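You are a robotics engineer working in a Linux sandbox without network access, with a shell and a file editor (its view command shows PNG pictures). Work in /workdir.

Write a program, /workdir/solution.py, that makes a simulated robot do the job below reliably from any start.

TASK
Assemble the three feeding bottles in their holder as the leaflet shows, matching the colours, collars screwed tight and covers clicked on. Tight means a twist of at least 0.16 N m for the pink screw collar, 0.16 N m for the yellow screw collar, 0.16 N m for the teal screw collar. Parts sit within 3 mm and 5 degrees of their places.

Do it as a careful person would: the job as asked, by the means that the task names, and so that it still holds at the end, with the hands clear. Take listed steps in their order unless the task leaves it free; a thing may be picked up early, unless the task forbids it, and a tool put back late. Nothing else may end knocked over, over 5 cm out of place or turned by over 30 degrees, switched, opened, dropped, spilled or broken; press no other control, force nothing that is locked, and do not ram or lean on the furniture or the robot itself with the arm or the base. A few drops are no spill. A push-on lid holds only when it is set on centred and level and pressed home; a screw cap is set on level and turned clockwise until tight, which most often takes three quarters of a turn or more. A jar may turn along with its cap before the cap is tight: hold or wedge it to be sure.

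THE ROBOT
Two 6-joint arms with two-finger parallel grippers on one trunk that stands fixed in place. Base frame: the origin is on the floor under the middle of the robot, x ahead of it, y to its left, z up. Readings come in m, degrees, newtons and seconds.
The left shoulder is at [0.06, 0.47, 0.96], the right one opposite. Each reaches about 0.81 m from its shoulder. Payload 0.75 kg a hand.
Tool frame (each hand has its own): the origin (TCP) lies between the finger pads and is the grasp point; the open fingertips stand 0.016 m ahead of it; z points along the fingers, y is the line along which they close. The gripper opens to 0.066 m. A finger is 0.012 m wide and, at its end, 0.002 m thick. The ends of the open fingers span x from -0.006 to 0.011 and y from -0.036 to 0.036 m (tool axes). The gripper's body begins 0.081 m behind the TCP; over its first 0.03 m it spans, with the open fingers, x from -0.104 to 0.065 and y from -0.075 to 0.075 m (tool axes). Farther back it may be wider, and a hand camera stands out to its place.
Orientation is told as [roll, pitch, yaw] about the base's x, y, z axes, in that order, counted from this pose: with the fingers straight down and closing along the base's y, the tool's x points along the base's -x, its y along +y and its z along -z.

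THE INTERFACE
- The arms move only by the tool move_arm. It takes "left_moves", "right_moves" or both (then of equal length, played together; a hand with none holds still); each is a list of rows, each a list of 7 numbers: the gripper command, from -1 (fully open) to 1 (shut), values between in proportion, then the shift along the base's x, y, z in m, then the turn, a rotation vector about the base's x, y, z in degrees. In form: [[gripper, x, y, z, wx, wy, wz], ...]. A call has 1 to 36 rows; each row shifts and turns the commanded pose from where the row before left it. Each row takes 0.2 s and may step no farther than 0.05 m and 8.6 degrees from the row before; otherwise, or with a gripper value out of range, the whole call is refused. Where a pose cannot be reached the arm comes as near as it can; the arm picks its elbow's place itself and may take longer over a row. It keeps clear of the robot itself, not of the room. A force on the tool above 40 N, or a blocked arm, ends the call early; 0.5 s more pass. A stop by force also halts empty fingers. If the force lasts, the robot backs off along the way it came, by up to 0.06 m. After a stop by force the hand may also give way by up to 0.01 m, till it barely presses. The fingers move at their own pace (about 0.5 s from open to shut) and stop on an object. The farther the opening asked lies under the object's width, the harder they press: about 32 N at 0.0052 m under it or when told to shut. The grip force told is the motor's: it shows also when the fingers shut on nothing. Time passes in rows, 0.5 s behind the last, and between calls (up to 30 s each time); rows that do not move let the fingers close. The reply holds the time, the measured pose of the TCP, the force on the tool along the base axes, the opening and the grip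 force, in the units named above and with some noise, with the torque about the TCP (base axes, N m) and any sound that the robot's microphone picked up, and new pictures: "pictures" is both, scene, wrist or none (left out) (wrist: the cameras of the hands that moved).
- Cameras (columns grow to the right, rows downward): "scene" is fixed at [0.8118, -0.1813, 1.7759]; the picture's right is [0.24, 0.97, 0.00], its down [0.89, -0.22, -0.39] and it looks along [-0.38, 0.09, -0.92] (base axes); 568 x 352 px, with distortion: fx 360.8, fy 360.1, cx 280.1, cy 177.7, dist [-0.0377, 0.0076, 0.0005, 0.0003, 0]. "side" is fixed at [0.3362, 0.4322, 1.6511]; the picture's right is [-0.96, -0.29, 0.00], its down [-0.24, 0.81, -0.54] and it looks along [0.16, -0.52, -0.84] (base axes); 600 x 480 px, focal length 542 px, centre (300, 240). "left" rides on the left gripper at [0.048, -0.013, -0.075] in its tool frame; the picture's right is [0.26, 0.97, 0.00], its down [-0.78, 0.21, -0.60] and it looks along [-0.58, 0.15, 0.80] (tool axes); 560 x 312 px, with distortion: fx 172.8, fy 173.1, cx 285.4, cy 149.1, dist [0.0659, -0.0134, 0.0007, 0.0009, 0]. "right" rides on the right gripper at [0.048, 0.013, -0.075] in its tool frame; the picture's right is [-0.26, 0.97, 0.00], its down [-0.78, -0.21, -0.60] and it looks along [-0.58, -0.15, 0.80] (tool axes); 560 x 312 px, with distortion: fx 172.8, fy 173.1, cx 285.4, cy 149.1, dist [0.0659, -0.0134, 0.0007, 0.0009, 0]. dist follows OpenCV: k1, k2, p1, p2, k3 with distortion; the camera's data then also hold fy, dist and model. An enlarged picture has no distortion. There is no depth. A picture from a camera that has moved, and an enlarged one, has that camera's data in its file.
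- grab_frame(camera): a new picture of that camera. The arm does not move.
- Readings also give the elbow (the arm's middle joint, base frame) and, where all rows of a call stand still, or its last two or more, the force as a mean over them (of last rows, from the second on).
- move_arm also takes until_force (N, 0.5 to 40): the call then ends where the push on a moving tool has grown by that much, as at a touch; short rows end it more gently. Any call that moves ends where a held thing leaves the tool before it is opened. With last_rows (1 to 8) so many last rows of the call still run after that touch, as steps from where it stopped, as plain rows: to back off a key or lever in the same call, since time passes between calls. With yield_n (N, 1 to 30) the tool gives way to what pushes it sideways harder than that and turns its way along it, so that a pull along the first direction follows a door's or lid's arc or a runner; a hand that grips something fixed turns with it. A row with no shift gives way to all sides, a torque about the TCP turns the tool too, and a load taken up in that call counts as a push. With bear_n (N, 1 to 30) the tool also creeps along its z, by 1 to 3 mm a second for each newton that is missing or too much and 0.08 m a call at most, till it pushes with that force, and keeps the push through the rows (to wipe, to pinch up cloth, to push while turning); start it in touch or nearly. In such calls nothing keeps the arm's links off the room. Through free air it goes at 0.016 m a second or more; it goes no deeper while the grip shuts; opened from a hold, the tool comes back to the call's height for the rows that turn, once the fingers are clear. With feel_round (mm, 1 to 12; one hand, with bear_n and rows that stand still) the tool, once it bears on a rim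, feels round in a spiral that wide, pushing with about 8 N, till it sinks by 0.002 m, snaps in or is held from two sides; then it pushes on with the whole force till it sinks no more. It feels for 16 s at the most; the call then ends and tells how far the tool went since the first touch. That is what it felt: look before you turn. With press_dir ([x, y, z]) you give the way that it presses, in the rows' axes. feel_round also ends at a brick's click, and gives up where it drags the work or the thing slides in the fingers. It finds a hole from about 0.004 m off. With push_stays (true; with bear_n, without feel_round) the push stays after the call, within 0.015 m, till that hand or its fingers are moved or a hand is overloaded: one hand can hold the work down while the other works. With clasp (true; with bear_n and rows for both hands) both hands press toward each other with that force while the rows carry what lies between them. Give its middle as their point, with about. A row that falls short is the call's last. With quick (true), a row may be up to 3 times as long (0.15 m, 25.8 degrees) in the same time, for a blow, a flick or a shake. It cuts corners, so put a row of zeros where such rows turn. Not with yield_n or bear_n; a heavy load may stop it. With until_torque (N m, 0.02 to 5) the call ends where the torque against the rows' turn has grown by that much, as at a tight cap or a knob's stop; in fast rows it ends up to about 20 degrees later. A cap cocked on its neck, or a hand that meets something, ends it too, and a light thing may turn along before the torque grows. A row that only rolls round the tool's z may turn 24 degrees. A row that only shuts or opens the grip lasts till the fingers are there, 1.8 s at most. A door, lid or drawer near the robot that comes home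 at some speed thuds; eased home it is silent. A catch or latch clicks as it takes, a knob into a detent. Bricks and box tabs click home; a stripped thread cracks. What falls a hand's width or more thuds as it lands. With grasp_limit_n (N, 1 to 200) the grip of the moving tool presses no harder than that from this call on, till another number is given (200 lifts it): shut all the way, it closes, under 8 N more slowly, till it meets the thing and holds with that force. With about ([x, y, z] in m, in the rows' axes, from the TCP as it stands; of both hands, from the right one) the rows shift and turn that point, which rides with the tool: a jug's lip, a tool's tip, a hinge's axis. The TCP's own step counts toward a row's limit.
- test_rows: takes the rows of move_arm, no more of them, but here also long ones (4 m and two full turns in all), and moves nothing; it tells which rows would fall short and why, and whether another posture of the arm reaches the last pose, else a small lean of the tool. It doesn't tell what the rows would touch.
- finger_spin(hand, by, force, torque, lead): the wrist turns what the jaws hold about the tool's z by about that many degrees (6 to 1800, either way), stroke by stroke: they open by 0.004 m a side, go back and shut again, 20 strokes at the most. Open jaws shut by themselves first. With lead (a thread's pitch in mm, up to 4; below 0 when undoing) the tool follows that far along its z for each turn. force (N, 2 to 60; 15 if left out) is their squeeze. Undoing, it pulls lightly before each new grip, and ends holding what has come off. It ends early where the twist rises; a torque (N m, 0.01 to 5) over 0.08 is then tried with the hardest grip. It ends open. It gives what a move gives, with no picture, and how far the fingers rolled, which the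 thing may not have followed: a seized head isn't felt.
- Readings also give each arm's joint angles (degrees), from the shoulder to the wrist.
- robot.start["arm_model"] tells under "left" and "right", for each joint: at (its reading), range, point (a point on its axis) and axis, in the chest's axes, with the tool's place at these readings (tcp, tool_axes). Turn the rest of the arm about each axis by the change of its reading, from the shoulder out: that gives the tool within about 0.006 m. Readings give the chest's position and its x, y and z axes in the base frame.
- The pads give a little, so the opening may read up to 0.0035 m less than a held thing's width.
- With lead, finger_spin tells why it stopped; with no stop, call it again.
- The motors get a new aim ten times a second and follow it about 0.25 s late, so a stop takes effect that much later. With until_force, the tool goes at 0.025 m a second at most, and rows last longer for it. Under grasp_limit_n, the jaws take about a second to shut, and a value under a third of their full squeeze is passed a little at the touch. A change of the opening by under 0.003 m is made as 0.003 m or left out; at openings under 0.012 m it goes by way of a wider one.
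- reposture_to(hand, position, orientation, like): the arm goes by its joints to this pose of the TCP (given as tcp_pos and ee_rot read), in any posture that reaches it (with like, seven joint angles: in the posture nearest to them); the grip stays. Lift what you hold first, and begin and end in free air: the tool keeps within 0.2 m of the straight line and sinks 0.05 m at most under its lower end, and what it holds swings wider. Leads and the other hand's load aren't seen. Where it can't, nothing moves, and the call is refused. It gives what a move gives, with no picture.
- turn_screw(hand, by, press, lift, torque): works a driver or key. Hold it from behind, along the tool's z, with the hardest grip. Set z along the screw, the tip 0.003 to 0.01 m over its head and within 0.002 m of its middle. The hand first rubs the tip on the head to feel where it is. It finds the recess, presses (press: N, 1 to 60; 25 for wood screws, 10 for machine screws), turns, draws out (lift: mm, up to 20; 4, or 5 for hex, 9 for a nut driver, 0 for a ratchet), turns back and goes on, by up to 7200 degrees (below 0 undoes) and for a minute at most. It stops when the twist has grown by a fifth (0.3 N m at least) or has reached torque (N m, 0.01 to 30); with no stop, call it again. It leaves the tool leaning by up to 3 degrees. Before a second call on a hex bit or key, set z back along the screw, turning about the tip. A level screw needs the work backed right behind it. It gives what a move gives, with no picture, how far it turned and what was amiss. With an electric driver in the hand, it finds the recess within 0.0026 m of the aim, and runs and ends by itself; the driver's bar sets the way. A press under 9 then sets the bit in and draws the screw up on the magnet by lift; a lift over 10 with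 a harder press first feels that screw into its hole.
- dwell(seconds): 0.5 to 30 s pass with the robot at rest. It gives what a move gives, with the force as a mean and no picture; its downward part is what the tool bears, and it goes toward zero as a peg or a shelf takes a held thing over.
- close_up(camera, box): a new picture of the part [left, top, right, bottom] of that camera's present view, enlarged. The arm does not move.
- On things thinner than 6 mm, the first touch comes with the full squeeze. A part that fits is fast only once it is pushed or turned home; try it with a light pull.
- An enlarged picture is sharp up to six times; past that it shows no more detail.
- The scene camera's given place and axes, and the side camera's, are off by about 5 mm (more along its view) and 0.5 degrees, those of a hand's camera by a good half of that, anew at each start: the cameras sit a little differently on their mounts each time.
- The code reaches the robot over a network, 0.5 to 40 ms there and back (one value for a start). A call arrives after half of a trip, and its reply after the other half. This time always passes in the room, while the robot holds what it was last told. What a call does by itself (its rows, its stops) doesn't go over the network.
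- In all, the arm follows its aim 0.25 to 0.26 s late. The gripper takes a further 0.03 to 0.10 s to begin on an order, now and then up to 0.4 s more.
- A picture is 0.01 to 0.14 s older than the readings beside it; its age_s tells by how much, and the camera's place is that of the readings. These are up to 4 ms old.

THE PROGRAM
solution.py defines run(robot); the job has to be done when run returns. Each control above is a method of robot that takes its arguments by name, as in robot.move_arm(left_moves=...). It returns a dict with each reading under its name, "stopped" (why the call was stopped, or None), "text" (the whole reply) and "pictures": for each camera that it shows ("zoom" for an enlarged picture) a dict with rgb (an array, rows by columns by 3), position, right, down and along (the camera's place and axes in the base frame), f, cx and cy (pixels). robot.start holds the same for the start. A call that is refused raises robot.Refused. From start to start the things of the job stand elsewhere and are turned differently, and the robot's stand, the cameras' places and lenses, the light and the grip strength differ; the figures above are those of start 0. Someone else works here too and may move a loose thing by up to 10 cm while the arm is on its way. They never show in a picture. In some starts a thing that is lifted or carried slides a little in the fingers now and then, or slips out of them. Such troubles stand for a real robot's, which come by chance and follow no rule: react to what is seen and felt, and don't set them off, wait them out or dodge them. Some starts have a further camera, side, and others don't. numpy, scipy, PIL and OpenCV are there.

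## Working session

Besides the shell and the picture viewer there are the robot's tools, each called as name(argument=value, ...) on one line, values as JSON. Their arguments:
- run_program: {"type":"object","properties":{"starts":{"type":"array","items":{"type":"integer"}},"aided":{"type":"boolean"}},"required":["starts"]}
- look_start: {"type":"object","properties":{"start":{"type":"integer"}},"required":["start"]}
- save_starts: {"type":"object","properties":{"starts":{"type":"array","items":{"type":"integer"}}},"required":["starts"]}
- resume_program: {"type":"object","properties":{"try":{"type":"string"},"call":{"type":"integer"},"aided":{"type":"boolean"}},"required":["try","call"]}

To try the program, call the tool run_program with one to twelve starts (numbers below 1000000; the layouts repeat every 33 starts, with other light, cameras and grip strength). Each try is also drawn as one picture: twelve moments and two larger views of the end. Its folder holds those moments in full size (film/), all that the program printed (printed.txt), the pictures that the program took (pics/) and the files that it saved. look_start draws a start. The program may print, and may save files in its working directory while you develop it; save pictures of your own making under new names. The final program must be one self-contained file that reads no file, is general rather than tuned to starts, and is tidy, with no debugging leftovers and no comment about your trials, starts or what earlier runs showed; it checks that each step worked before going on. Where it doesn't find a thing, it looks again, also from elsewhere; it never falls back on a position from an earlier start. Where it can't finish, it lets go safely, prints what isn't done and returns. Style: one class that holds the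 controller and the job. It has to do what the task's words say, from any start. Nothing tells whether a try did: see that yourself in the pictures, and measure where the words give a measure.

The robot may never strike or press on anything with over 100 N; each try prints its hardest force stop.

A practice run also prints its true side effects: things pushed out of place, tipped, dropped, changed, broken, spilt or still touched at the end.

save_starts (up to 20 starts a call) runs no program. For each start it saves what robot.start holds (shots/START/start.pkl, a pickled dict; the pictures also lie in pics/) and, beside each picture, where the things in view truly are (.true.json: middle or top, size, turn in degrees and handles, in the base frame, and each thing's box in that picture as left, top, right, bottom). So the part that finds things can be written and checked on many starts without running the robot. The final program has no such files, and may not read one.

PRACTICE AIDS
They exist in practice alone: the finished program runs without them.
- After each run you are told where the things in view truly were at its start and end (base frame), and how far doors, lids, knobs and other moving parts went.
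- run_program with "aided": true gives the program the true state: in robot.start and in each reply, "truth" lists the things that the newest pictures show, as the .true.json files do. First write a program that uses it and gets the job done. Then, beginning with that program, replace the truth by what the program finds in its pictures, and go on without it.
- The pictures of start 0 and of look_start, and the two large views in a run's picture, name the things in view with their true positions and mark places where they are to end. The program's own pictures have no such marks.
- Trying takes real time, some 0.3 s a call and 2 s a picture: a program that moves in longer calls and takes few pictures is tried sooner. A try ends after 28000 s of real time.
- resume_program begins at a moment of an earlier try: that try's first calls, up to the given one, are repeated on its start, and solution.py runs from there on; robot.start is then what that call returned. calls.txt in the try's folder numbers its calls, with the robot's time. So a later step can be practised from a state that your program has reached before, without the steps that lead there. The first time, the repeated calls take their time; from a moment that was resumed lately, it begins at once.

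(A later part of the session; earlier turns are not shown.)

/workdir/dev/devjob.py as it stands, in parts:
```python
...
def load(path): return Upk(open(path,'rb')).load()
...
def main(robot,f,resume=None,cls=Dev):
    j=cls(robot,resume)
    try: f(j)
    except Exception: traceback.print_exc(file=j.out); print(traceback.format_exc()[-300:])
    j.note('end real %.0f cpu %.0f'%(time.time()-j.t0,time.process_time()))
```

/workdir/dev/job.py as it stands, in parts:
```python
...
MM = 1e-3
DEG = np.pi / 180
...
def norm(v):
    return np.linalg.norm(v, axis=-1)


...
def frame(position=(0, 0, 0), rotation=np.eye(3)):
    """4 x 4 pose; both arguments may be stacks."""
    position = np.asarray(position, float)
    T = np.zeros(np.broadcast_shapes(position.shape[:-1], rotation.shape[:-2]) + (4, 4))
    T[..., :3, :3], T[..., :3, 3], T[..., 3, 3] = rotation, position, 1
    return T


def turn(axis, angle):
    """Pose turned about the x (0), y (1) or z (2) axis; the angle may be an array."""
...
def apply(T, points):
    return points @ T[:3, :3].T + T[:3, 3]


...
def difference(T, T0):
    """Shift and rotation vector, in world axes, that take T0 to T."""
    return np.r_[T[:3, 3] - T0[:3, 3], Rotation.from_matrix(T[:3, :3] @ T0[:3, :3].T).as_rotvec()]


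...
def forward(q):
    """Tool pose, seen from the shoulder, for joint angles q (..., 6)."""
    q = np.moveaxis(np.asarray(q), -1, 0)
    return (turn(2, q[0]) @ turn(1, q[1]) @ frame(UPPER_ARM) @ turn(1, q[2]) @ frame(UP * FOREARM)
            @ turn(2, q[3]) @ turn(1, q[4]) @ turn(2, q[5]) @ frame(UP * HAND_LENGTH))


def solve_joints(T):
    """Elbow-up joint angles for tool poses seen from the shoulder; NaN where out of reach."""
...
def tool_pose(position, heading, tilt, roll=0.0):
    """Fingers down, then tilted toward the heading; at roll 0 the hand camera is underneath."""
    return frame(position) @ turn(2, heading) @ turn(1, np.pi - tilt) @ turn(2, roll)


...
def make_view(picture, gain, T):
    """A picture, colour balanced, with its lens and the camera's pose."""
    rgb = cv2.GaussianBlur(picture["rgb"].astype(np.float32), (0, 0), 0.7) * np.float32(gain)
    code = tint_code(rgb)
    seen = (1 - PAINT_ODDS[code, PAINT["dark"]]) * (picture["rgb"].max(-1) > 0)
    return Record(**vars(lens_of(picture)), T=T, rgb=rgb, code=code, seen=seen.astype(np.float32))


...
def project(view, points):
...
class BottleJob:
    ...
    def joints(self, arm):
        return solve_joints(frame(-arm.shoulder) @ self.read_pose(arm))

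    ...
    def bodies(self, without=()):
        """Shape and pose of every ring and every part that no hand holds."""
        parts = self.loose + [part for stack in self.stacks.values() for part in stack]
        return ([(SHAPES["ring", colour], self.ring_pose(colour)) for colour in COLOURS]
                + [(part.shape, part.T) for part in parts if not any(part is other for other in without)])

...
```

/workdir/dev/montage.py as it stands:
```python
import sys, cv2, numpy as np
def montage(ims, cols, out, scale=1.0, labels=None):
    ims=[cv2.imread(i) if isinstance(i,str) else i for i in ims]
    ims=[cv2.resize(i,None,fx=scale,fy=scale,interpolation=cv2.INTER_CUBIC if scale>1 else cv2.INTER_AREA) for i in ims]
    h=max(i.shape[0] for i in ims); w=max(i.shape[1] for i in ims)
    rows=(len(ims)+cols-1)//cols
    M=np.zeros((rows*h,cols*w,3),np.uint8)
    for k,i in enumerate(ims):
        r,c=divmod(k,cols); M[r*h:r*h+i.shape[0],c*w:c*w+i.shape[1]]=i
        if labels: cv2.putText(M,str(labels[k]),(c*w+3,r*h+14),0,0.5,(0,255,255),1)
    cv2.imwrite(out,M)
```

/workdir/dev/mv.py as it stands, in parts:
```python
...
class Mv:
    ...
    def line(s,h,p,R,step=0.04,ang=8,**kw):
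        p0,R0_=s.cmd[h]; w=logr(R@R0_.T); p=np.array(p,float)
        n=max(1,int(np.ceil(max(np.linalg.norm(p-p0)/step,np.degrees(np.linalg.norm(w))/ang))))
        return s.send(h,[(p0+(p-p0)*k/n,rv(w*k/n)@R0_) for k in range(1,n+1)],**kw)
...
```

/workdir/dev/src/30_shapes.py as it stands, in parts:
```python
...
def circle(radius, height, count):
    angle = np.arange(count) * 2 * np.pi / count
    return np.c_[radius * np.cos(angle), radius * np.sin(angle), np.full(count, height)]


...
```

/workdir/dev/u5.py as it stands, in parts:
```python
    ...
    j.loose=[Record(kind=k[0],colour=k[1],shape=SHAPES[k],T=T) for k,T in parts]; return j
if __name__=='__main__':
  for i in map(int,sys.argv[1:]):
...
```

View /workdir/dev/v/m1.png

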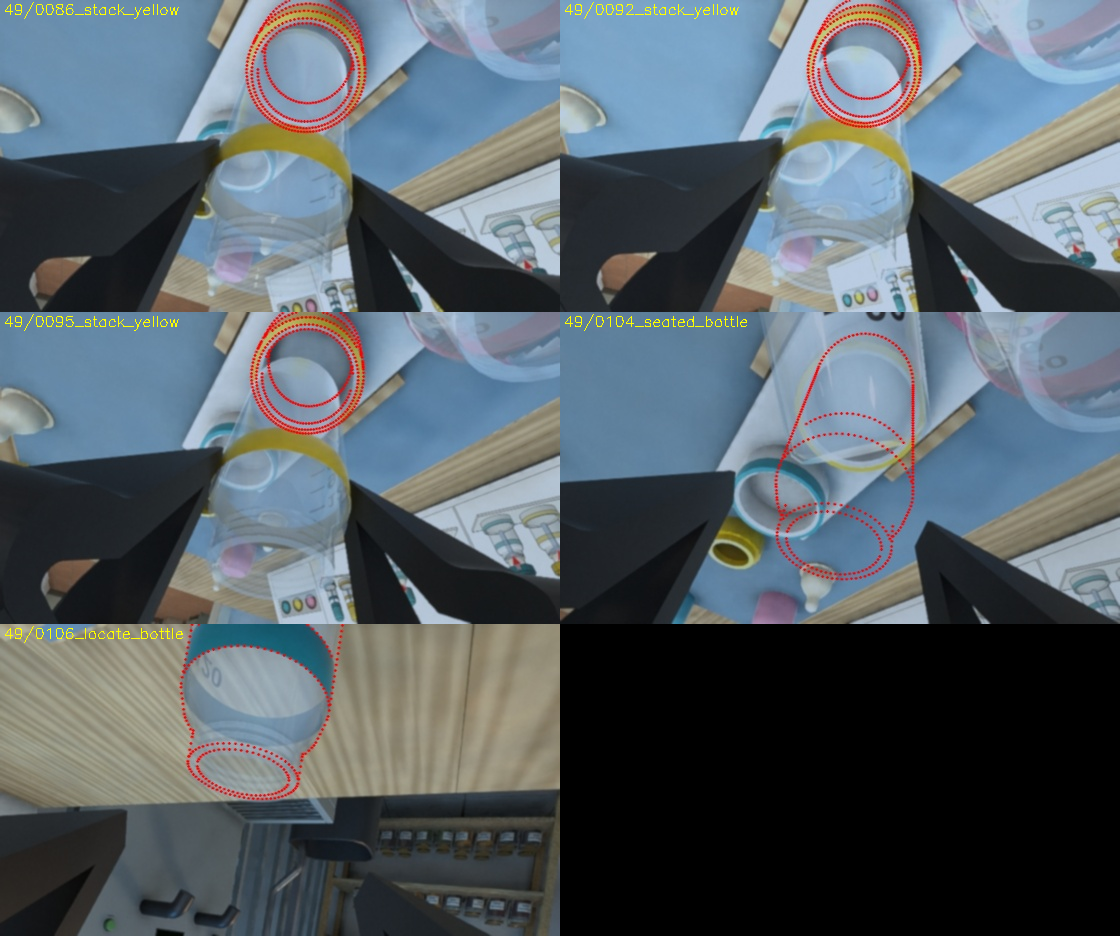

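```bash
cd /workdir/dev
cat > u7.py <<'E'
from job import *
import re,sys
np.set_printoptions(precision=2,suppress=True,linewidth=200)
def parse(path):
    out=[]
    for l in open(path):
        m=re.match(r'(\d+) move_arm (\w) (\d+) g\S+ \[(.*?)\] (\{.*?\}) t (\S+) \[(.*?)\] \[(.*?)\] F \[(.*?)\] M \[(.*?)\]',l)
        if m:
            f=lambda s:np.array(s.replace(',',' ').split(),float)
            sh=np.array([.06,.47 if m[2]=='l' else -.47,.96])
            T=frame(f(m[7])*1e-3-sh,Rotation.from_euler('xyz',f(m[8]),degrees=True).as_matrix()@np.diag([-1.,1,-1]))
            out.append(Record(n=int(m[1]),h=m[2],rows=int(m[3]),d=f(m[4])*np.repeat([MM,DEG],3),T=T,q=solve_joints(T),F=np.r_[f(m[9]),f(m[10])],t=float(m[6])))
    return out
def jac(q): return np.array([difference(forward(q+e*1e-5),forward(q))/1e-5 for e in np.eye(6)]).T
if __name__=='__main__':
    C=parse(sys.argv[1]); a,b=map(int,sys.argv[2:4])
    for p,c in zip(C,C[1:]):
        if a<=c.n<=b:
            J=jac(c.q); print(c.n,c.rows,'dcmd',np.linalg.solve(J,c.d)/DEG,'dq',(c.q-p.q)/DEG,'tau',J.T@c.F)
    print(c.q/DEG)
E
python u7.py ../runs/010_start49/calls.log 85 101; python u7.py ../runs/010_start40/calls.log 316 322; grep "^87 " ../runs/010_start49/calls.log | cut -c150-600
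```

```text
85 24 dcmd [   7.82   93.33 -174.47  -32.05   98.05   89.23] dq [ 10.11  44.51 -76.29 -39.48  16.96 123.85] tau [ 0.05 -1.17 -1.07 -0.01 -0.4   0.04]
87 1 dcmd [-0.3  -2.18  2.84  1.   -2.3  -0.32] dq [-0.03 -0.27  2.77  0.9  -2.38 -0.03] tau [ 0.67 -0.99 -2.64 -0.06 -1.96 -0.03]
88 2 dcmd [-0.26 -1.97 -0.51  0.09  0.35 -0.16] dq [-0.38 -0.68 -0.91  0.31  1.07 -0.46] tau [0.16 2.41 1.54 0.22 0.34 0.06]
89 1 dcmd [ 0.24 -1.21  0.93 -0.53 -0.98  0.25] dq [-0.01 -1.3   0.17 -0.28 -0.71 -0.05] tau [ 0.77 -0.44 -2.75  0.08 -2.25  0.02]
90 1 dcmd [ 0.12  1.47  0.6   0.46 -0.18  0.27] dq [-0.01 -0.1   1.6   0.17 -0.83  0.12] tau [ 0.08 -0.92 -2.21 -0.18 -1.53 -0.05]
91 1 dcmd [ 0.14  0.94 -0.89 -0.56  0.63  0.26] dq [ 0.02 -0.04  0.01 -0.08  0.2   0.43] tau [-0.31  1.4   2.47  0.16  1.56  0.07]
93 1 dcmd [ 0.35  1.34 -2.25 -0.97  1.5   0.04] dq [ 0.29  0.72 -2.13 -0.6   1.45 -0.15] tau [-1.07  1.26  2.95 -0.    2.12  0.03]
94 1 dcmd [ 0.04  0.59 -0.08 -0.27  0.03  0.2 ] dq [ 0.17  0.78 -0.47 -0.8   0.43  0.17] tau [-0.55  1.19  2.8   0.11  2.    0.04]
96 1 dcmd [ 0.14  0.11  1.03  0.03 -0.67  0.3 ] dq [ 0.2  -0.09  1.15 -0.08 -1.13  0.63] tau [-0.   -1.28 -1.22 -0.12 -0.57 -0.02]
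97 1 dcmd [-0.23  0.17 -1.01  0.13  0.79 -0.35] dq [ 0.02  0.21 -0.63  0.03  0.86 -0.11] tau [-0.9   0.93  2.5  -0.05  1.85  0.01]
98 1 dcmd [-0.19 -1.05 -0.25  0.04 -0.45 -0.21] dq [-0.02  0.15 -0.7   0.03 -0.01 -0.1 ] tau [ 0.36  0.81  1.    0.16  0.61 -0.02]
99 1 dcmd [-0.16 -1.35  0.99  0.03 -0.24 -0.13] dq [-0.15 -0.09  0.09  0.15 -0.07 -0.21] tau [ 0.63 -0.6  -2.18 -0.04 -1.69 -0.01]
100 1 dcmd [-0.03 -0.12  0.3  -0.49 -0.    0.18] dq [-0.09  0.07  0.02 -0.36  0.04  0.01] tau [ 0.64 -0.07 -2.18  0.11 -1.98  0.02]
101 10 dcmd [ 0.23  3.84  2.62 -0.52 -4.03  1.06] dq [ 0.05 -0.14  2.49 -0.88 -4.07  0.74] tau [ -0.33 -10.61  -6.16  -0.71  -0.94   0.04]
[   3.5    51.91   70.14   37.76   70.8  -111.96]
316 31 dcmd [  33.7   112.11 -230.99 -126.67  123.86  147.27] dq [ 30.88   6.77 -36.45 -60.46 -41.76 138.15] tau [-0.71  1.15  2.53 -0.01  2.14  0.02]
318 2 dcmd [ 0.33 -2.74  6.7  -3.01 -7.56  4.11] dq [ 0.17 -1.82  6.27 -2.48 -8.15  3.48] tau [ 0.71 -3.36 -3.75 -0.04 -2.05  0.05]
319 1 dcmd [ 0.   -1.39  1.28  0.89  0.45 -0.28] dq [-0.   -0.46  0.6   0.71  0.24 -0.19] tau [ 0.65 -2.09 -2.92 -0.11 -1.89 -0.05]
320 1 dcmd [ 0.01 -0.95  0.69  0.13 -0.45  0.17] dq [ 0.02 -0.27  0.25  0.97  0.25 -0.59] tau [ 1.11 -0.69 -2.38  0.03 -1.72 -0.  ]
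321 1 dcmd [-0.09 -0.68  0.47 -1.02 -0.34  0.79] dq [-0.02 -0.1   0.15 -0.17 -0.07 -0.09] tau [ 0.03  0.61 -1.72 -0.03 -1.53  0.02]
322 1 dcmd [ 0.12 -0.58  0.28 -0.79 -0.24  0.87] dq [ 0.19 -0.24  0.23 -1.28  0.31  1.54] tau [-0.31  2.44  1.1   0.09  0.13  0.06]
[ 45.56  57.12  42.62 -15.8   27.94  14.73]
p 48.8 11.4  left joints allow a turn about the tool's z of: [150.0, -200.0]
```

```bash
cd /workdir && cat > solution.py <<'E'
import sys; sys.path.insert(0,'/workdir/dev')
from devjob import *
def test(j):
    R=j.robot; log=[]; rng=np.random.default_rng(1)
    for arm in j.arms:
        cmd=[forward(j.joints(arm))]
        def go(tag,path,**kw):
            rows=[]
            for q in path:
                d=difference(forward(q),cmd[0]); n=int(max(norm(d[:3])/.049,norm(d[3:])/(8.5*DEG)))+1
                rows+=[[-1.,*(d[:3]/n).tolist(),*(d[3:]/n/DEG).tolist()]]*n; cmd[0]=forward(q)
            for i in range(0,len(rows),36): j.reading=R.move_arm(**{arm.name+'_moves':rows[i:i+36]},**kw)
            log.append((arm.name,tag,np.array(path[-1]),j.joints(arm),np.r_[j.reading[arm.name+'_ft_force'],j.reading[arm.name+'_moment']],j.reading['time_s']))
        for D,t,phi,roll in ((.55,25,10,-30),(.68,50,-15,10)):
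            az=-arm.side*35*DEG; q0=solve_joints(tool_pose([D*np.cos(az),D*np.sin(az),.0],az+phi*DEG,t*DEG,roll*DEG))
            go('arrive',np.linspace(solve_joints(cmd[0]),q0,14)[1:])
            for k in range(2): go('wait',[q0])
            for i,step,n in ((1,.4,6),(2,.2,6),(4,.15,5)):
                for k in list(range(1,n+1))+list(range(n-1,-n-1,-1))+list(range(1-n,1)): go('sweep%d'%i,[q0+np.eye(6)[i]*k*step*DEG])
            w=np.array([.12,1.3,.45,.25,.22,.1])*DEG
            for rep in range(4):
                go('away',[q0+rng.choice([-1,1],6)*2.5*w]*2)
                hold=1+rep%2; A=np.linspace(1.8,.4,10)*(-1)**np.arange(10)
                go('dither%d'%hold,[q0+a*w for a in A for _ in range(hold)]+[q0])
        go('park',np.linspace(solve_joints(cmd[0]),j.PARKED*[arm.side,1,1,1,1,1],14)[1:])
    pickle.dump(log,open('log.pkl','wb'))
def run(robot): main(robot,test)
E
```

```text
(no output)
```

run_program(starts=[49,40])

```text
start 49: the program ran to its end; ended at 315 s after 318 calls; force stops 0; side effects: none; picture: runs/011_start49/film.png
truly, at the start (base frame, m): pink feeding bottle middle [0.331, -0.045, 0.805], turned 28.0 degrees; blue vent tube middle [0.326, 0.182, 0.764], turned -131.0 degrees; silicone teat middle [0.543, -0.155, 0.773], turned -111.0 degrees; yellow feeding bottle middle [0.29, 0.254, 0.805], turned -173.0 degrees; blue vent tube middle [0.481, 0.246, 0.764], turned 176.0 degrees; silicone teat middle [0.299, -0.181, 0.773], turned 100.0 degrees; teal feeding bottle middle [0.423, 0.331, 0.805], turned 83.0 degrees; blue vent tube middle [0.425, 0.173, 0.764], turned 180.0 degrees; silicone teat middle [0.563, -0.342, 0.773], turned 24.0 degrees; pink screw collar middle [0.389, -0.244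, 0.763], turned -159.0 degrees; pink teat cover middle [0.545, -0.24, 0.776], turned -90.0 degrees; yellow screw collar middle [0.46, -0.163, 0.763], turned -90.0 degrees; yellow teat cover middle [0.29, -0.304, 0.776], turned 74.0 degrees; teal screw collar middle [0.335, 0.068, 0.763], turned 67.0 degrees; teal teat cover middle [0.448, -0.333, 0.776], turned -176.0 degrees; bottle work board middle [0.435, 0.005, 0.767], turned -90.0 degrees
truly, at the end (base frame, m): pink feeding bottle middle [0.331, -0.045, 0.805], turned 28.0 degrees; blue vent tube middle [0.326, 0.182, 0.764], turned -131.0 degrees; silicone teat middle [0.543, -0.155, 0.773], turned -111.0 degrees; yellow feeding bottle middle [0.29, 0.254, 0.805], turned -173.0 degrees; blue vent tube middle [0.481, 0.246, 0.764], turned 176.0 degrees; silicone teat middle [0.299, -0.181, 0.773], turned 100.0 degrees; teal feeding bottle middle [0.423, 0.331, 0.805], turned 83.0 degrees; blue vent tube middle [0.425, 0.173, 0.764], turned 180.0 degrees; silicone teat middle [0.563, -0.342, 0.773], turned 24.0 degrees; pink screw collar middle [0.389, -0.244, 0.763], turned -159.0 degrees; pink teat cover middle [0.545, -0.24, 0.776], turned -90.0 degrees; yellow screw collar middle [0.46, -0.163, 0.763], turned -90.0 degrees; yellow teat cover middle [0.29, -0.304, 0.776], turned 74.0 degrees; teal screw collar middle [0.335, 0.068, 0.763], turned 67.0 degrees; teal teat cover middle [0.448, -0.333, 0.776], turned -176.0 degrees

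start 40: the program ran to its end; ended at 313 s after 318 calls; force stops 0; side effects: none; picture: runs/011_start40/film.png
truly, at the start (base frame, m): pink feeding bottle middle [0.508, 0.29, 0.805], turned -23.0 degrees; blue vent tube middle [0.61, 0.226, 0.764], turned 123.0 degrees; silicone teat middle [0.494, -0.206, 0.773], turned -81.0 degrees; yellow feeding bottle middle [0.451, 0.175, 0.805], turned 46.0 degrees; blue vent tube middle [0.453, 0.055, 0.764], turned -157.0 degrees; silicone teat middle [0.635, -0.214, 0.773], turned -90.0 degrees; teal feeding bottle middle [0.598, 0.297, 0.805], turned 176.0 degrees; blue vent tube middle [0.719, 0.272, 0.764], turned -146.0 degrees; silicone teat middle [0.678, -0.351, 0.773], turned -157.0 degrees; pink screw collar middle [0.462, -0.37, 0.763], turned 84.0 degrees; pink teat cover middle [0.722, -0.26, 0.776], turned 34.0 degrees; yellow screw collar middle [0.476, -0.023, 0.763], turned 130.0 degrees; yellow teat cover middle [0.445, -0.291, 0.776], turned 159.0 degrees; teal screw collar middle [0.461, -0.12, 0.763], turned 116.0 degrees; teal teat cover middle [0.614, -0.286, 0.776], turned -93.0 degrees; bottle holder middle [0.61, -0.045, 0.768], turned -90.0 degrees
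truly, at the end (base frame, m): pink feeding bottle middle [0.508, 0.29, 0.805], turned -23.0 degrees; blue vent tube middle [0.61, 0.226, 0.764], turned 123.0 degrees; silicone teat middle [0.494, -0.206, 0.773], turned -81.0 degrees; yellow feeding bottle middle [0.451, 0.175, 0.805], turned 46.0 degrees; blue vent tube middle [0.453, 0.055, 0.764], turned -157.0 degrees; silicone teat middle [0.635, -0.214, 0.773], turned -90.0 degrees; teal feeding bottle middle [0.598, 0.297, 0.805], turned 176.0 degrees; blue vent tube middle [0.719, 0.272, 0.764], turned -146.0 degrees; silicone teat middle [0.678, -0.351, 0.773], turned -157.0 degrees; pink screw collar middle [0.462, -0.37, 0.763], turned 84.0 degrees; pink teat cover middle [0.722, -0.26, 0.776], turned 34.0 degrees; yellow screw collar middle [0.476, -0.023, 0.763], turned 130.0 degrees; yellow teat cover middle [0.445, -0.291, 0.776], turned 159.0 degrees; teal screw collar middle [0.461, -0.12, 0.763], turned 116.0 degrees; teal teat cover middle [0.614, -0.286, 0.776], turned -93.0 degrees
```

```bash
cd /workdir/dev && cat > u8.py <<'E'
from u7 import *
import pickle
im=np.full((1000,1500,3),255,np.uint8); row=0
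for st in (49,40):
    L=pickle.load(open(f'../runs/011_start{st}/log.pkl','rb'))
    starts=[k for k,l in enumerate(L) if l[1]=='arrive']
    for b,(a,e) in enumerate(zip(starts,starts[1:]+[len(L)])):
        S=L[a:e]; q0=S[0][2]
        if st==49 or b==0:
            print(st,S[0][0],q0/DEG)
            for l in S:
                if l[1] in('arrive','wait') and b==0 or l[1].startswith('dith'): print('   ',l[1],'q-cmd',(l[3]-l[2])/DEG,'mm',(forward(l[3])-forward(l[2]))[:3,3]*1e3,'tau',(jac(l[3]).T@l[4])[[1,2,4]])
        for c,(i,sc) in enumerate(((1,45),(2,90),(4,140))):
            P=np.array([(l[2]-q0,l[3]-q0) for l in S if l[1]=='sweep%d'%i])/DEG
            o=np.array([125+250*(c+3*(st==40)),125+250*b])
            cv2.line(im,tuple(o-[110,0]),tuple(o+[110,0]),(200,200,200)); cv2.line(im,tuple(o-[0,110]),tuple(o+[0,110]),(200,200,200)); cv2.line(im,tuple(o-[110,-110]),tuple(o+[110,-110]),(200,200,200))
            for k,col in zip(range(6),((0,160,0),(0,0,0),(255,0,0),(0,200,200),(0,0,255),(200,0,200))):
                pts=np.int32(o+np.c_[P[:,0,i],-P[:,1,k]+(P[0,1,k] if k!=i else 0)]*sc); cv2.polylines(im,[pts],False,col,2 if k==i else 1,cv2.LINE_AA)
cv2.imwrite('v/m1.png',im)
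E
python u8.py
```

```text
49 left [-36.8   23.62  79.79   6.28  52.22 -44.58]
    arrive q-cmd [-0.16 -0.71  0.93 -0.16  0.13 -0.06] mm [-4.73  1.17  0.5 ] tau [0.47 2.29 1.58]
    wait q-cmd [-0.04 -0.67  0.87 -0.14 -0.07  0.09] mm [-3.33  1.57  0.8 ] tau [0.58 2.29 1.54]
    wait q-cmd [-0.05 -0.63  0.78 -0.09 -0.01 -0.04] mm [-3.13  1.47  0.9 ] tau [0.32 1.88 1.31]
    dither1 q-cmd [ 0.12  0.23  0.7  -0.34 -0.49  0.41] mm [-1.23  1.07 -6.2 ] tau [-0.   -0.17 -0.12]
    dither2 q-cmd [ 0.14  0.61  0.73 -0.27 -0.7   0.42] mm [-0.63  1.07 -9.7 ] tau [ 0.14 -0.64 -0.47]
    dither1 q-cmd [ 0.01  0.38  0.68 -0.08 -0.66 -0.02] mm [-0.93  0.37 -7.2 ] tau [ 0.2  -0.01 -0.09]
    dither2 q-cmd [ 0.    0.58  0.82 -0.19 -0.6   0.21] mm [ -1.83   0.57 -10.1 ] tau [ 0.29 -0.44 -0.39]
49 left [-30.74  40.31  61.5  -27.71  32.92  46.45]
    dither1 q-cmd [ 0.41  1.13 -0.35 -1.37  1.41  1.33] mm [ -1.22   1.33 -12.4 ] tau [0.71 1.68 0.85]
    dither2 q-cmd [ 0.36  0.81 -0.03 -1.94  1.32  1.78] mm [ -2.52   0.53 -10.3 ] tau [0.62 1.61 1.02]
    dither1 q-cmd [ 0.45  1.17 -0.68 -1.36  1.35  1.22] mm [  0.28   1.23 -10.2 ] tau [0.05 0.25 0.19]
    dither2 q-cmd [ 0.4   1.45 -0.91 -1.7   1.33  1.53] mm [  0.38  -0.17 -11.5 ] tau [-0.34 -0.7  -0.51]
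49 right [ 33.2   23.62  79.79   6.28  52.22 -44.58]
    dither1 q-cmd [-0.6   0.8  -0.49  1.87  1.66 -1.8 ] mm [-2.33 -1.67 -6.2 ] tau [0.43 1.34 0.82]
    dither2 q-cmd [-0.66  0.92 -0.32  1.83  1.23 -1.66] mm [-1.33 -1.97 -7.8 ] tau [0.76 0.63 0.14]
    dither1 q-cmd [-0.6   0.8  -0.3   1.79  1.22 -1.37] mm [-1.63 -1.67 -6.8 ] tau [ 0.46 -0.14 -0.25]
    dither2 q-cmd [-0.58  0.88 -0.77  1.79  1.57 -1.58] mm [-1.03 -0.87 -5.  ] tau [-0.05  0.09  0.03]
49 right [ 39.26  40.31  61.5  -27.71  32.92  46.45]
    dither1 q-cmd [-0.35  0.31  2.18  0.6  -1.39 -0.4 ] mm [ -2.82  -3.93 -17.8 ] tau [1.13 0.66 0.07]
    dither2 q-cmd [-0.33  0.71  0.97  0.96 -1.03 -1.23] mm [ -0.52  -1.53 -14.4 ] tau [ 0.14 -0.36 -0.26]
    dither1 q-cmd [-0.42  0.68  1.68  0.89 -1.49 -0.81] mm [ -1.32  -2.93 -18.4 ] tau [ 0.41 -0.61 -0.44]
    dither2 q-cmd [-0.36  0.45  1.47  0.38 -1.24 -0.39] mm [ -0.72  -3.03 -14.1 ] tau [0.1  0.2  0.04]
40 left [-36.8   23.62  79.79   6.28  52.22 -44.58]
    arrive q-cmd [-0.07 -0.86  0.12 -0.63  0.14  0.12] mm [-2.23 -1.23  7.1 ] tau [-1.2  -0.98 -0.23]
    wait q-cmd [-0.02 -0.83  0.35 -0.6  -0.06  0.21] mm [-2.23 -0.63  5.6 ] tau [-0.9  -1.01 -0.33]
    wait q-cmd [-0.01 -0.84  0.4  -0.6  -0.11  0.22] mm [-2.23 -0.53  5.4 ] tau [-1.44 -1.29 -0.35]
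    dither1 q-cmd [ 0.04  0.38  0.4  -0.41 -0.54  0.4 ] mm [-0.63 -0.63 -5.6 ] tau [-0.01 -1.09 -0.68]
    dither2 q-cmd [ 0.18  0.06  0.85 -0.6  -0.34  0.66] mm [-2.23  1.67 -5.8 ] tau [-1.04 -1.88 -0.95]
    dither1 q-cmd [ 0.08  0.32  1.12 -0.3  -0.34  0.1 ] mm [-3.23  2.27 -9.9 ] tau [ 0.38 -0.17 -0.22]
    dither2 q-cmd [-0.14  0.11  0.78  0.02 -0.4  -0.12] mm [-2.53  0.17 -5.5 ] tau [-0.66 -1.41 -0.7 ]
```

View /workdir/dev/v/m1.png

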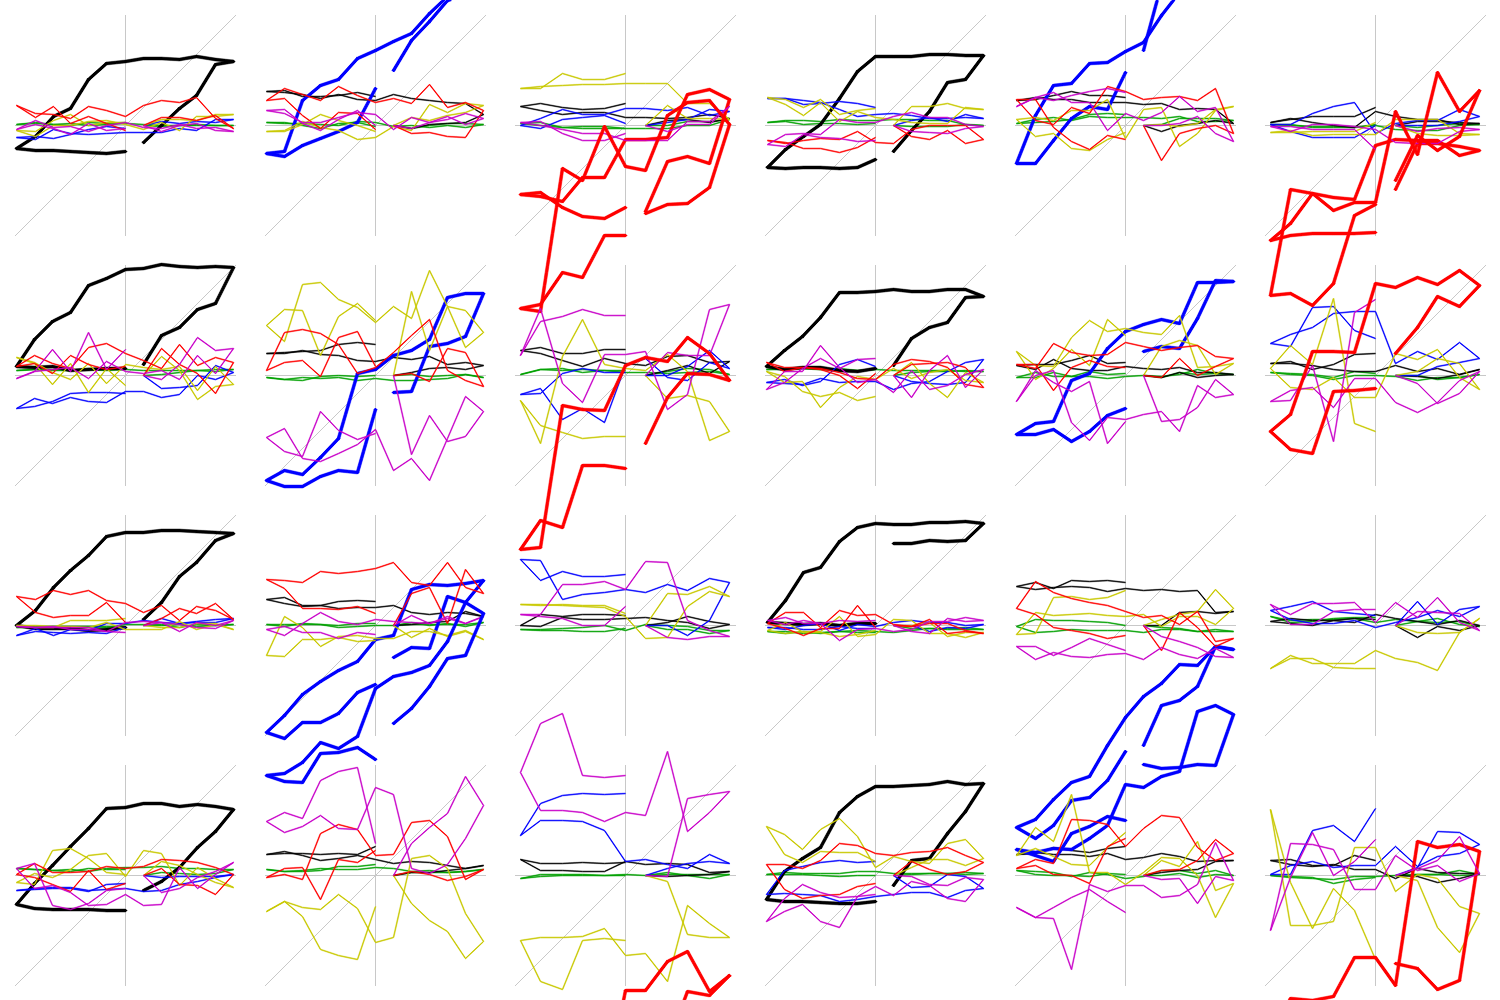

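```bash
cd /workdir/dev && cat > u9.py <<'E'
from u7 import *
import pickle
L=pickle.load(open(f'../runs/011_start49/log.pkl','rb'))
starts=[k for k,l in enumerate(L) if l[1]=='arrive']
S=L[starts[1]:starts[2]]; q0=S[0][2]; Rz=turn(2,q0[0])[:3,:3]
p=None
for l in S:
    d=difference(forward(l[3]),forward(l[2]))
    if p is not None and l[1] in('sweep4','wait') or l[1]=='sweep1' and S.index(l) is not None if False else l[1] in ('sweep4','wait','arrive'):
        row=difference(forward(l[2]),forward(p[2]))/np.repeat([MM,DEG],3) if p else 0
        print(l[1],'row',row,'err rad/tan/z',d[:3]@Rz*1e3,'rot',d[3:]@Rz/DEG)
    p=l
print()
for l in [l for l in S if l[1]=='sweep1'][:12]:
    d=difference(forward(l[3]),forward(l[2])); print(l[1],'err rad/tan/z',d[:3]@Rz*1e3,'rot',d[3:]@Rz/DEG, 'rot minus J2 lag %.2f'%((d[3:]@Rz)[1]/DEG-(l[3]-l[2])[1]/DEG))
E
python u9.py; sed -n '140,150p' ../runs/011_start49/calls.log | cut -c1-130 | sed 's/  */ /g'
```

```text
arrive row 0 err rad/tan/z [-4.08 -2.97 -4.9 ] rot [-0.87  1.29 -0.91]
wait row [0. 0. 0. 0. 0. 0.] err rad/tan/z [-3.44 -2.47 -4.4 ] rot [-0.71  1.06 -1.11]
wait row [0. 0. 0. 0. 0. 0.] err rad/tan/z [-3.36 -2.42 -4.3 ] rot [-0.76  0.98 -1.11]
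sweep4 row [-0.41  0.01 -0.32  0.06  0.12 -0.07] err rad/tan/z [-1.31 -0.17 -4.58] rot [-0.7   0.8  -0.66]
sweep4 row [-0.41  0.01 -0.32  0.06  0.12 -0.07] err rad/tan/z [-1.03 -0.02 -4.56] rot [-0.74  0.71 -0.67]
sweep4 row [-0.41  0.01 -0.32  0.06  0.12 -0.07] err rad/tan/z [-0.91  0.39 -5.24] rot [-0.72  0.7  -0.58]
sweep4 row [-0.41  0.01 -0.32  0.06  0.12 -0.07] err rad/tan/z [-1.2   0.33 -5.32] rot [-0.76  0.72 -0.56]
sweep4 row [-0.42  0.01 -0.32  0.06  0.12 -0.07] err rad/tan/z [-1.5  -0.91 -5.7 ] rot [-0.75  0.83 -0.93]
sweep4 row [ 0.42 -0.01  0.32 -0.06 -0.12  0.07] err rad/tan/z [-2.39 -1.2  -6.52] rot [-0.87  1.16 -1.03]
sweep4 row [ 0.41 -0.01  0.32 -0.06 -0.12  0.07] err rad/tan/z [-2.41 -0.61 -6.94] rot [-0.83  1.37 -0.79]
sweep4 row [ 0.41 -0.01  0.32 -0.06 -0.12  0.07] err rad/tan/z [-2.65 -0.63 -7.26] rot [-0.79  1.47 -0.79]
sweep4 row [ 0.41 -0.01  0.32 -0.06 -0.12  0.07] err rad/tan/z [-2.46 -0.39 -6.88] rot [-0.58  1.21 -0.91]
sweep4 row [ 0.41 -0.01  0.32 -0.06 -0.12  0.07] err rad/tan/z [-2.73 -0.54 -7.1 ] rot [-0.6   1.35 -0.98]
sweep4 row [ 0.41 -0.01  0.32 -0.06 -0.12  0.07] err rad/tan/z [-2.4  -0.92 -5.42] rot [-0.61  1.36 -1.17]
sweep4 row [ 0.41 -0.01  0.32 -0.06 -0.12  0.07] err rad/tan/z [-2.24 -0.23 -5.35] rot [-0.52  1.3  -0.92]
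sweep4 row [ 0.41 -0.01  0.32 -0.06 -0.12  0.07] err rad/tan/z [-2.44 -0.7  -5.47] rot [-0.7   1.42 -1.04]
sweep4 row [ 0.41 -0.    0.33 -0.06 -0.12  0.07] err rad/tan/z [-0.95 -0.5  -5.4 ] rot [-0.83  0.78 -0.84]
sweep4 row [ 0.41 -0.    0.33 -0.06 -0.12  0.07] err rad/tan/z [-1.3  -0.7  -5.92] rot [-0.79  1.   -0.81]
sweep4 row [-0.41  0.   -0.33  0.06  0.12 -0.07] err rad/tan/z [-1.   -0.41 -5.9 ] rot [-0.77  0.87 -0.84]
sweep4 row [-0.41  0.   -0.33  0.06  0.12 -0.07] err rad/tan/z [-1.64 -0.68 -6.47] rot [-0.81  1.01 -0.89]
sweep4 row [-0.41  0.01 -0.32  0.06  0.12 -0.07] err rad/tan/z [-1.33 -0.39 -6.35] rot [-0.8   0.88 -0.82]
sweep4 row [-0.41  0.01 -0.32  0.06  0.12 -0.07] err rad/tan/z [-1.61 -0.68 -6.82] rot [-0.83  1.02 -0.88]
sweep4 row [-0.41  0.01 -0.32  0.06  0.12 -0.07] err rad/tan/z [-1.26 -0.48 -6.5 ] rot [-0.82  0.89 -0.81]

sweep1 err rad/tan/z [-2.51 -2.05  0.13] rot [-0.88  0.53 -0.78] rot minus J2 lag 0.70
sweep1 err rad/tan/z [-3.05 -2.05 -2.23] rot [-0.6   1.03 -1.07] rot minus J2 lag 0.94
sweep1 err rad/tan/z [-2.11 -1.54  1.4 ] rot [-0.66  0.42 -0.99] rot minus J2 lag 0.57
sweep1 err rad/tan/z [-1.61 -1.78  2.03] rot [-0.83  0.13 -1.11] rot minus J2 lag 0.29
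sweep1 err rad/tan/z [-2.06 -0.97  2.27] rot [-0.73  0.02 -0.78] rot minus J2 lag 0.42
sweep1 err rad/tan/z [-3.32 -1.48 -2.4 ] rot [-0.76  0.83 -1.11] rot minus J2 lag 0.84
sweep1 err rad/tan/z [-3.37 -0.93 -6.83] rot [-0.76  1.35 -0.88] rot minus J2 lag 0.95
sweep1 err rad/tan/z [ -3.23  -1.81 -11.07] rot [-0.98  1.53 -0.96] rot minus J2 lag 0.75
sweep1 err rad/tan/z [ -3.14  -1.57 -14.4 ] rot [-0.87  2.1  -0.96] rot minus J2 lag 0.89
sweep1 err rad/tan/z [ -1.6   -0.96 -17.93] rot [-0.74  1.94 -0.83] rot minus J2 lag 0.30
sweep1 err rad/tan/z [ -2.6   -0.93 -23.27] rot [-0.74  2.59 -0.88] rot minus J2 lag 0.61
sweep1 err rad/tan/z [ -2.92  -1.   -28.  ] rot [-0.68  3.07 -0.98] rot minus J2 lag 0.72
140 move_arm l 1 g-1.00 [ 0.4 -0. 0.3 -0.1 -0.1 0.1] {} t 122.0 [614.4 80.9 953. ] [9.8, -48.2, -64.9] F [-3.8 1.5 -0.1] M [0
141 move_arm l 1 g-1.00 [ 0.4 -0. 0.3 -0.1 -0.1 0.1] {} t 122.7 [614.9 80.4 955. ] [9.9, -48.3, -65.1] F [-7.9 4.4 -0.9] M [-
142 move_arm l 1 g-1.00 [ 0.4 -0. 0.3 -0.1 -0.1 0.1] {} t 123.4 [615.8 80.9 955.4] [10.2, -48.4, -65.0] F [-2.3 1. 0.4] M [
143 move_arm l 1 g-1.00 [ 0.4 -0. 0.3 -0.1 -0.1 0.1] {} t 124.3 [615.8 80.6 955.6] [10.0, -48.5, -64.9] F [-4.9 2.1 -0.2] M [
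144 move_arm l 1 g-1.00 [ 0.4 -0. 0.3 -0.1 -0.1 0.1] {} t 125.0 [617.6 80. 956. ] [10.5, -49.2, -65.0] F [ 4.5 -2.6 0.6] M [
145 move_arm l 1 g-1.00 [ 0.4 -0. 0.3 -0.1 -0.1 0.1] {} t 125.7 [617.6 80. 955.8] [10.5, -49.1, -64.9] F [-2.5 0.9 0.9] M [
146 move_arm l 1 g-1.00 [-0.4 0. -0.3 0.1 0.1 -0.1] {} t 126.4 [617.6 80.1 955.5] [10.5, -49.1, -65.0] F [ 4.1 -1.5 1.9] M [
147 move_arm l 1 g-1.00 [-0.4 0. -0.3 0.1 0.1 -0.1] {} t 127.2 [616.5 80.2 954.6] [10.2, -48.9, -64.9] F [-0.6 0.8 0.3] M [
148 move_arm l 1 g-1.00 [-0.4 0. -0.3 0.1 0.1 -0.1] {} t 127.9 [616.5 80.3 954.4] [10.2, -48.9, -64.9] F [ 3.5 -1.6 1.8] M [
149 move_arm l 1 g-1.00 [-0.4 0. -0.3 0.1 0.1 -0.1] {} t 128.6 [615.7 80.2 953.6] [9.9, -48.7, -64.8] F [-2.2 2.1 0. ] M [-
150 move_arm l 1 g-1.00 [-0.4 0. -0.3 0.1 0.1 -0.1] {} t 129.3 [615.7 80.2 953.6] [9.9, -48.7, -64.8] F [-1.8 1.5 -0.4] M [-
```

```bash
cd /workdir/dev
cat > w1.py <<'E'
from devjob import *
from montage import montage
def getview(f):
    d=load(f); p=dict(d['picture']); p['rgb']=cv2.imdecode(p['rgb'],1); v=make_view(p,d['gain'],d['T']); v.tool=d['tool']; v.picture=p; d['view']=v; d['file']=f; return Record(**d)
def crop(v,pts,dots=(),size=420,margin=8,boost=1):
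    uv=project(v,pts); c=(uv.min(0)+uv.max(0))/2; h=np.ptp(uv,axis=0).max()/2+margin; s=size/2/h
    M=np.c_[np.eye(2)*s,size/2-s*c]; im=cv2.warpAffine(v.rgb[:,:,::-1],M,(size,size),flags=cv2.INTER_CUBIC); m=im.mean((0,1)); im=np.clip((im-m)*boost+m,0,255).astype(np.uint8)
    for P,col in dots:
        for q in project(v,P)*s+M[:,2]: cv2.circle(im,tuple(np.int32(np.clip(q,-999,2999)*16).tolist()),16,col,-1,cv2.LINE_AA,4)
    return im
if __name__=='__main__':
    F=sorted(glob.glob('../runs/010_start4*/v/*_inspect_bottle.pkl'))[::8][:4]+sorted(glob.glob('../runs/010_start4*/v/*_locate_bottle.pkl'))[1::7][:4]; ims=[]
    for f in F:
        d=getview(f); T=d.bodies[0][1]
        ims.append(crop(d.view,apply(T,circle(.028,0,24)),[(apply(T,circle(.0225,0,20)),(0,0,255)),(apply(T,circle(.0248,.002,20)),(0,255,0))],370,boost=2.5))
    montage(ims,4,'v/m1.png')
E
python w1.py
```

```text
(no output)
```

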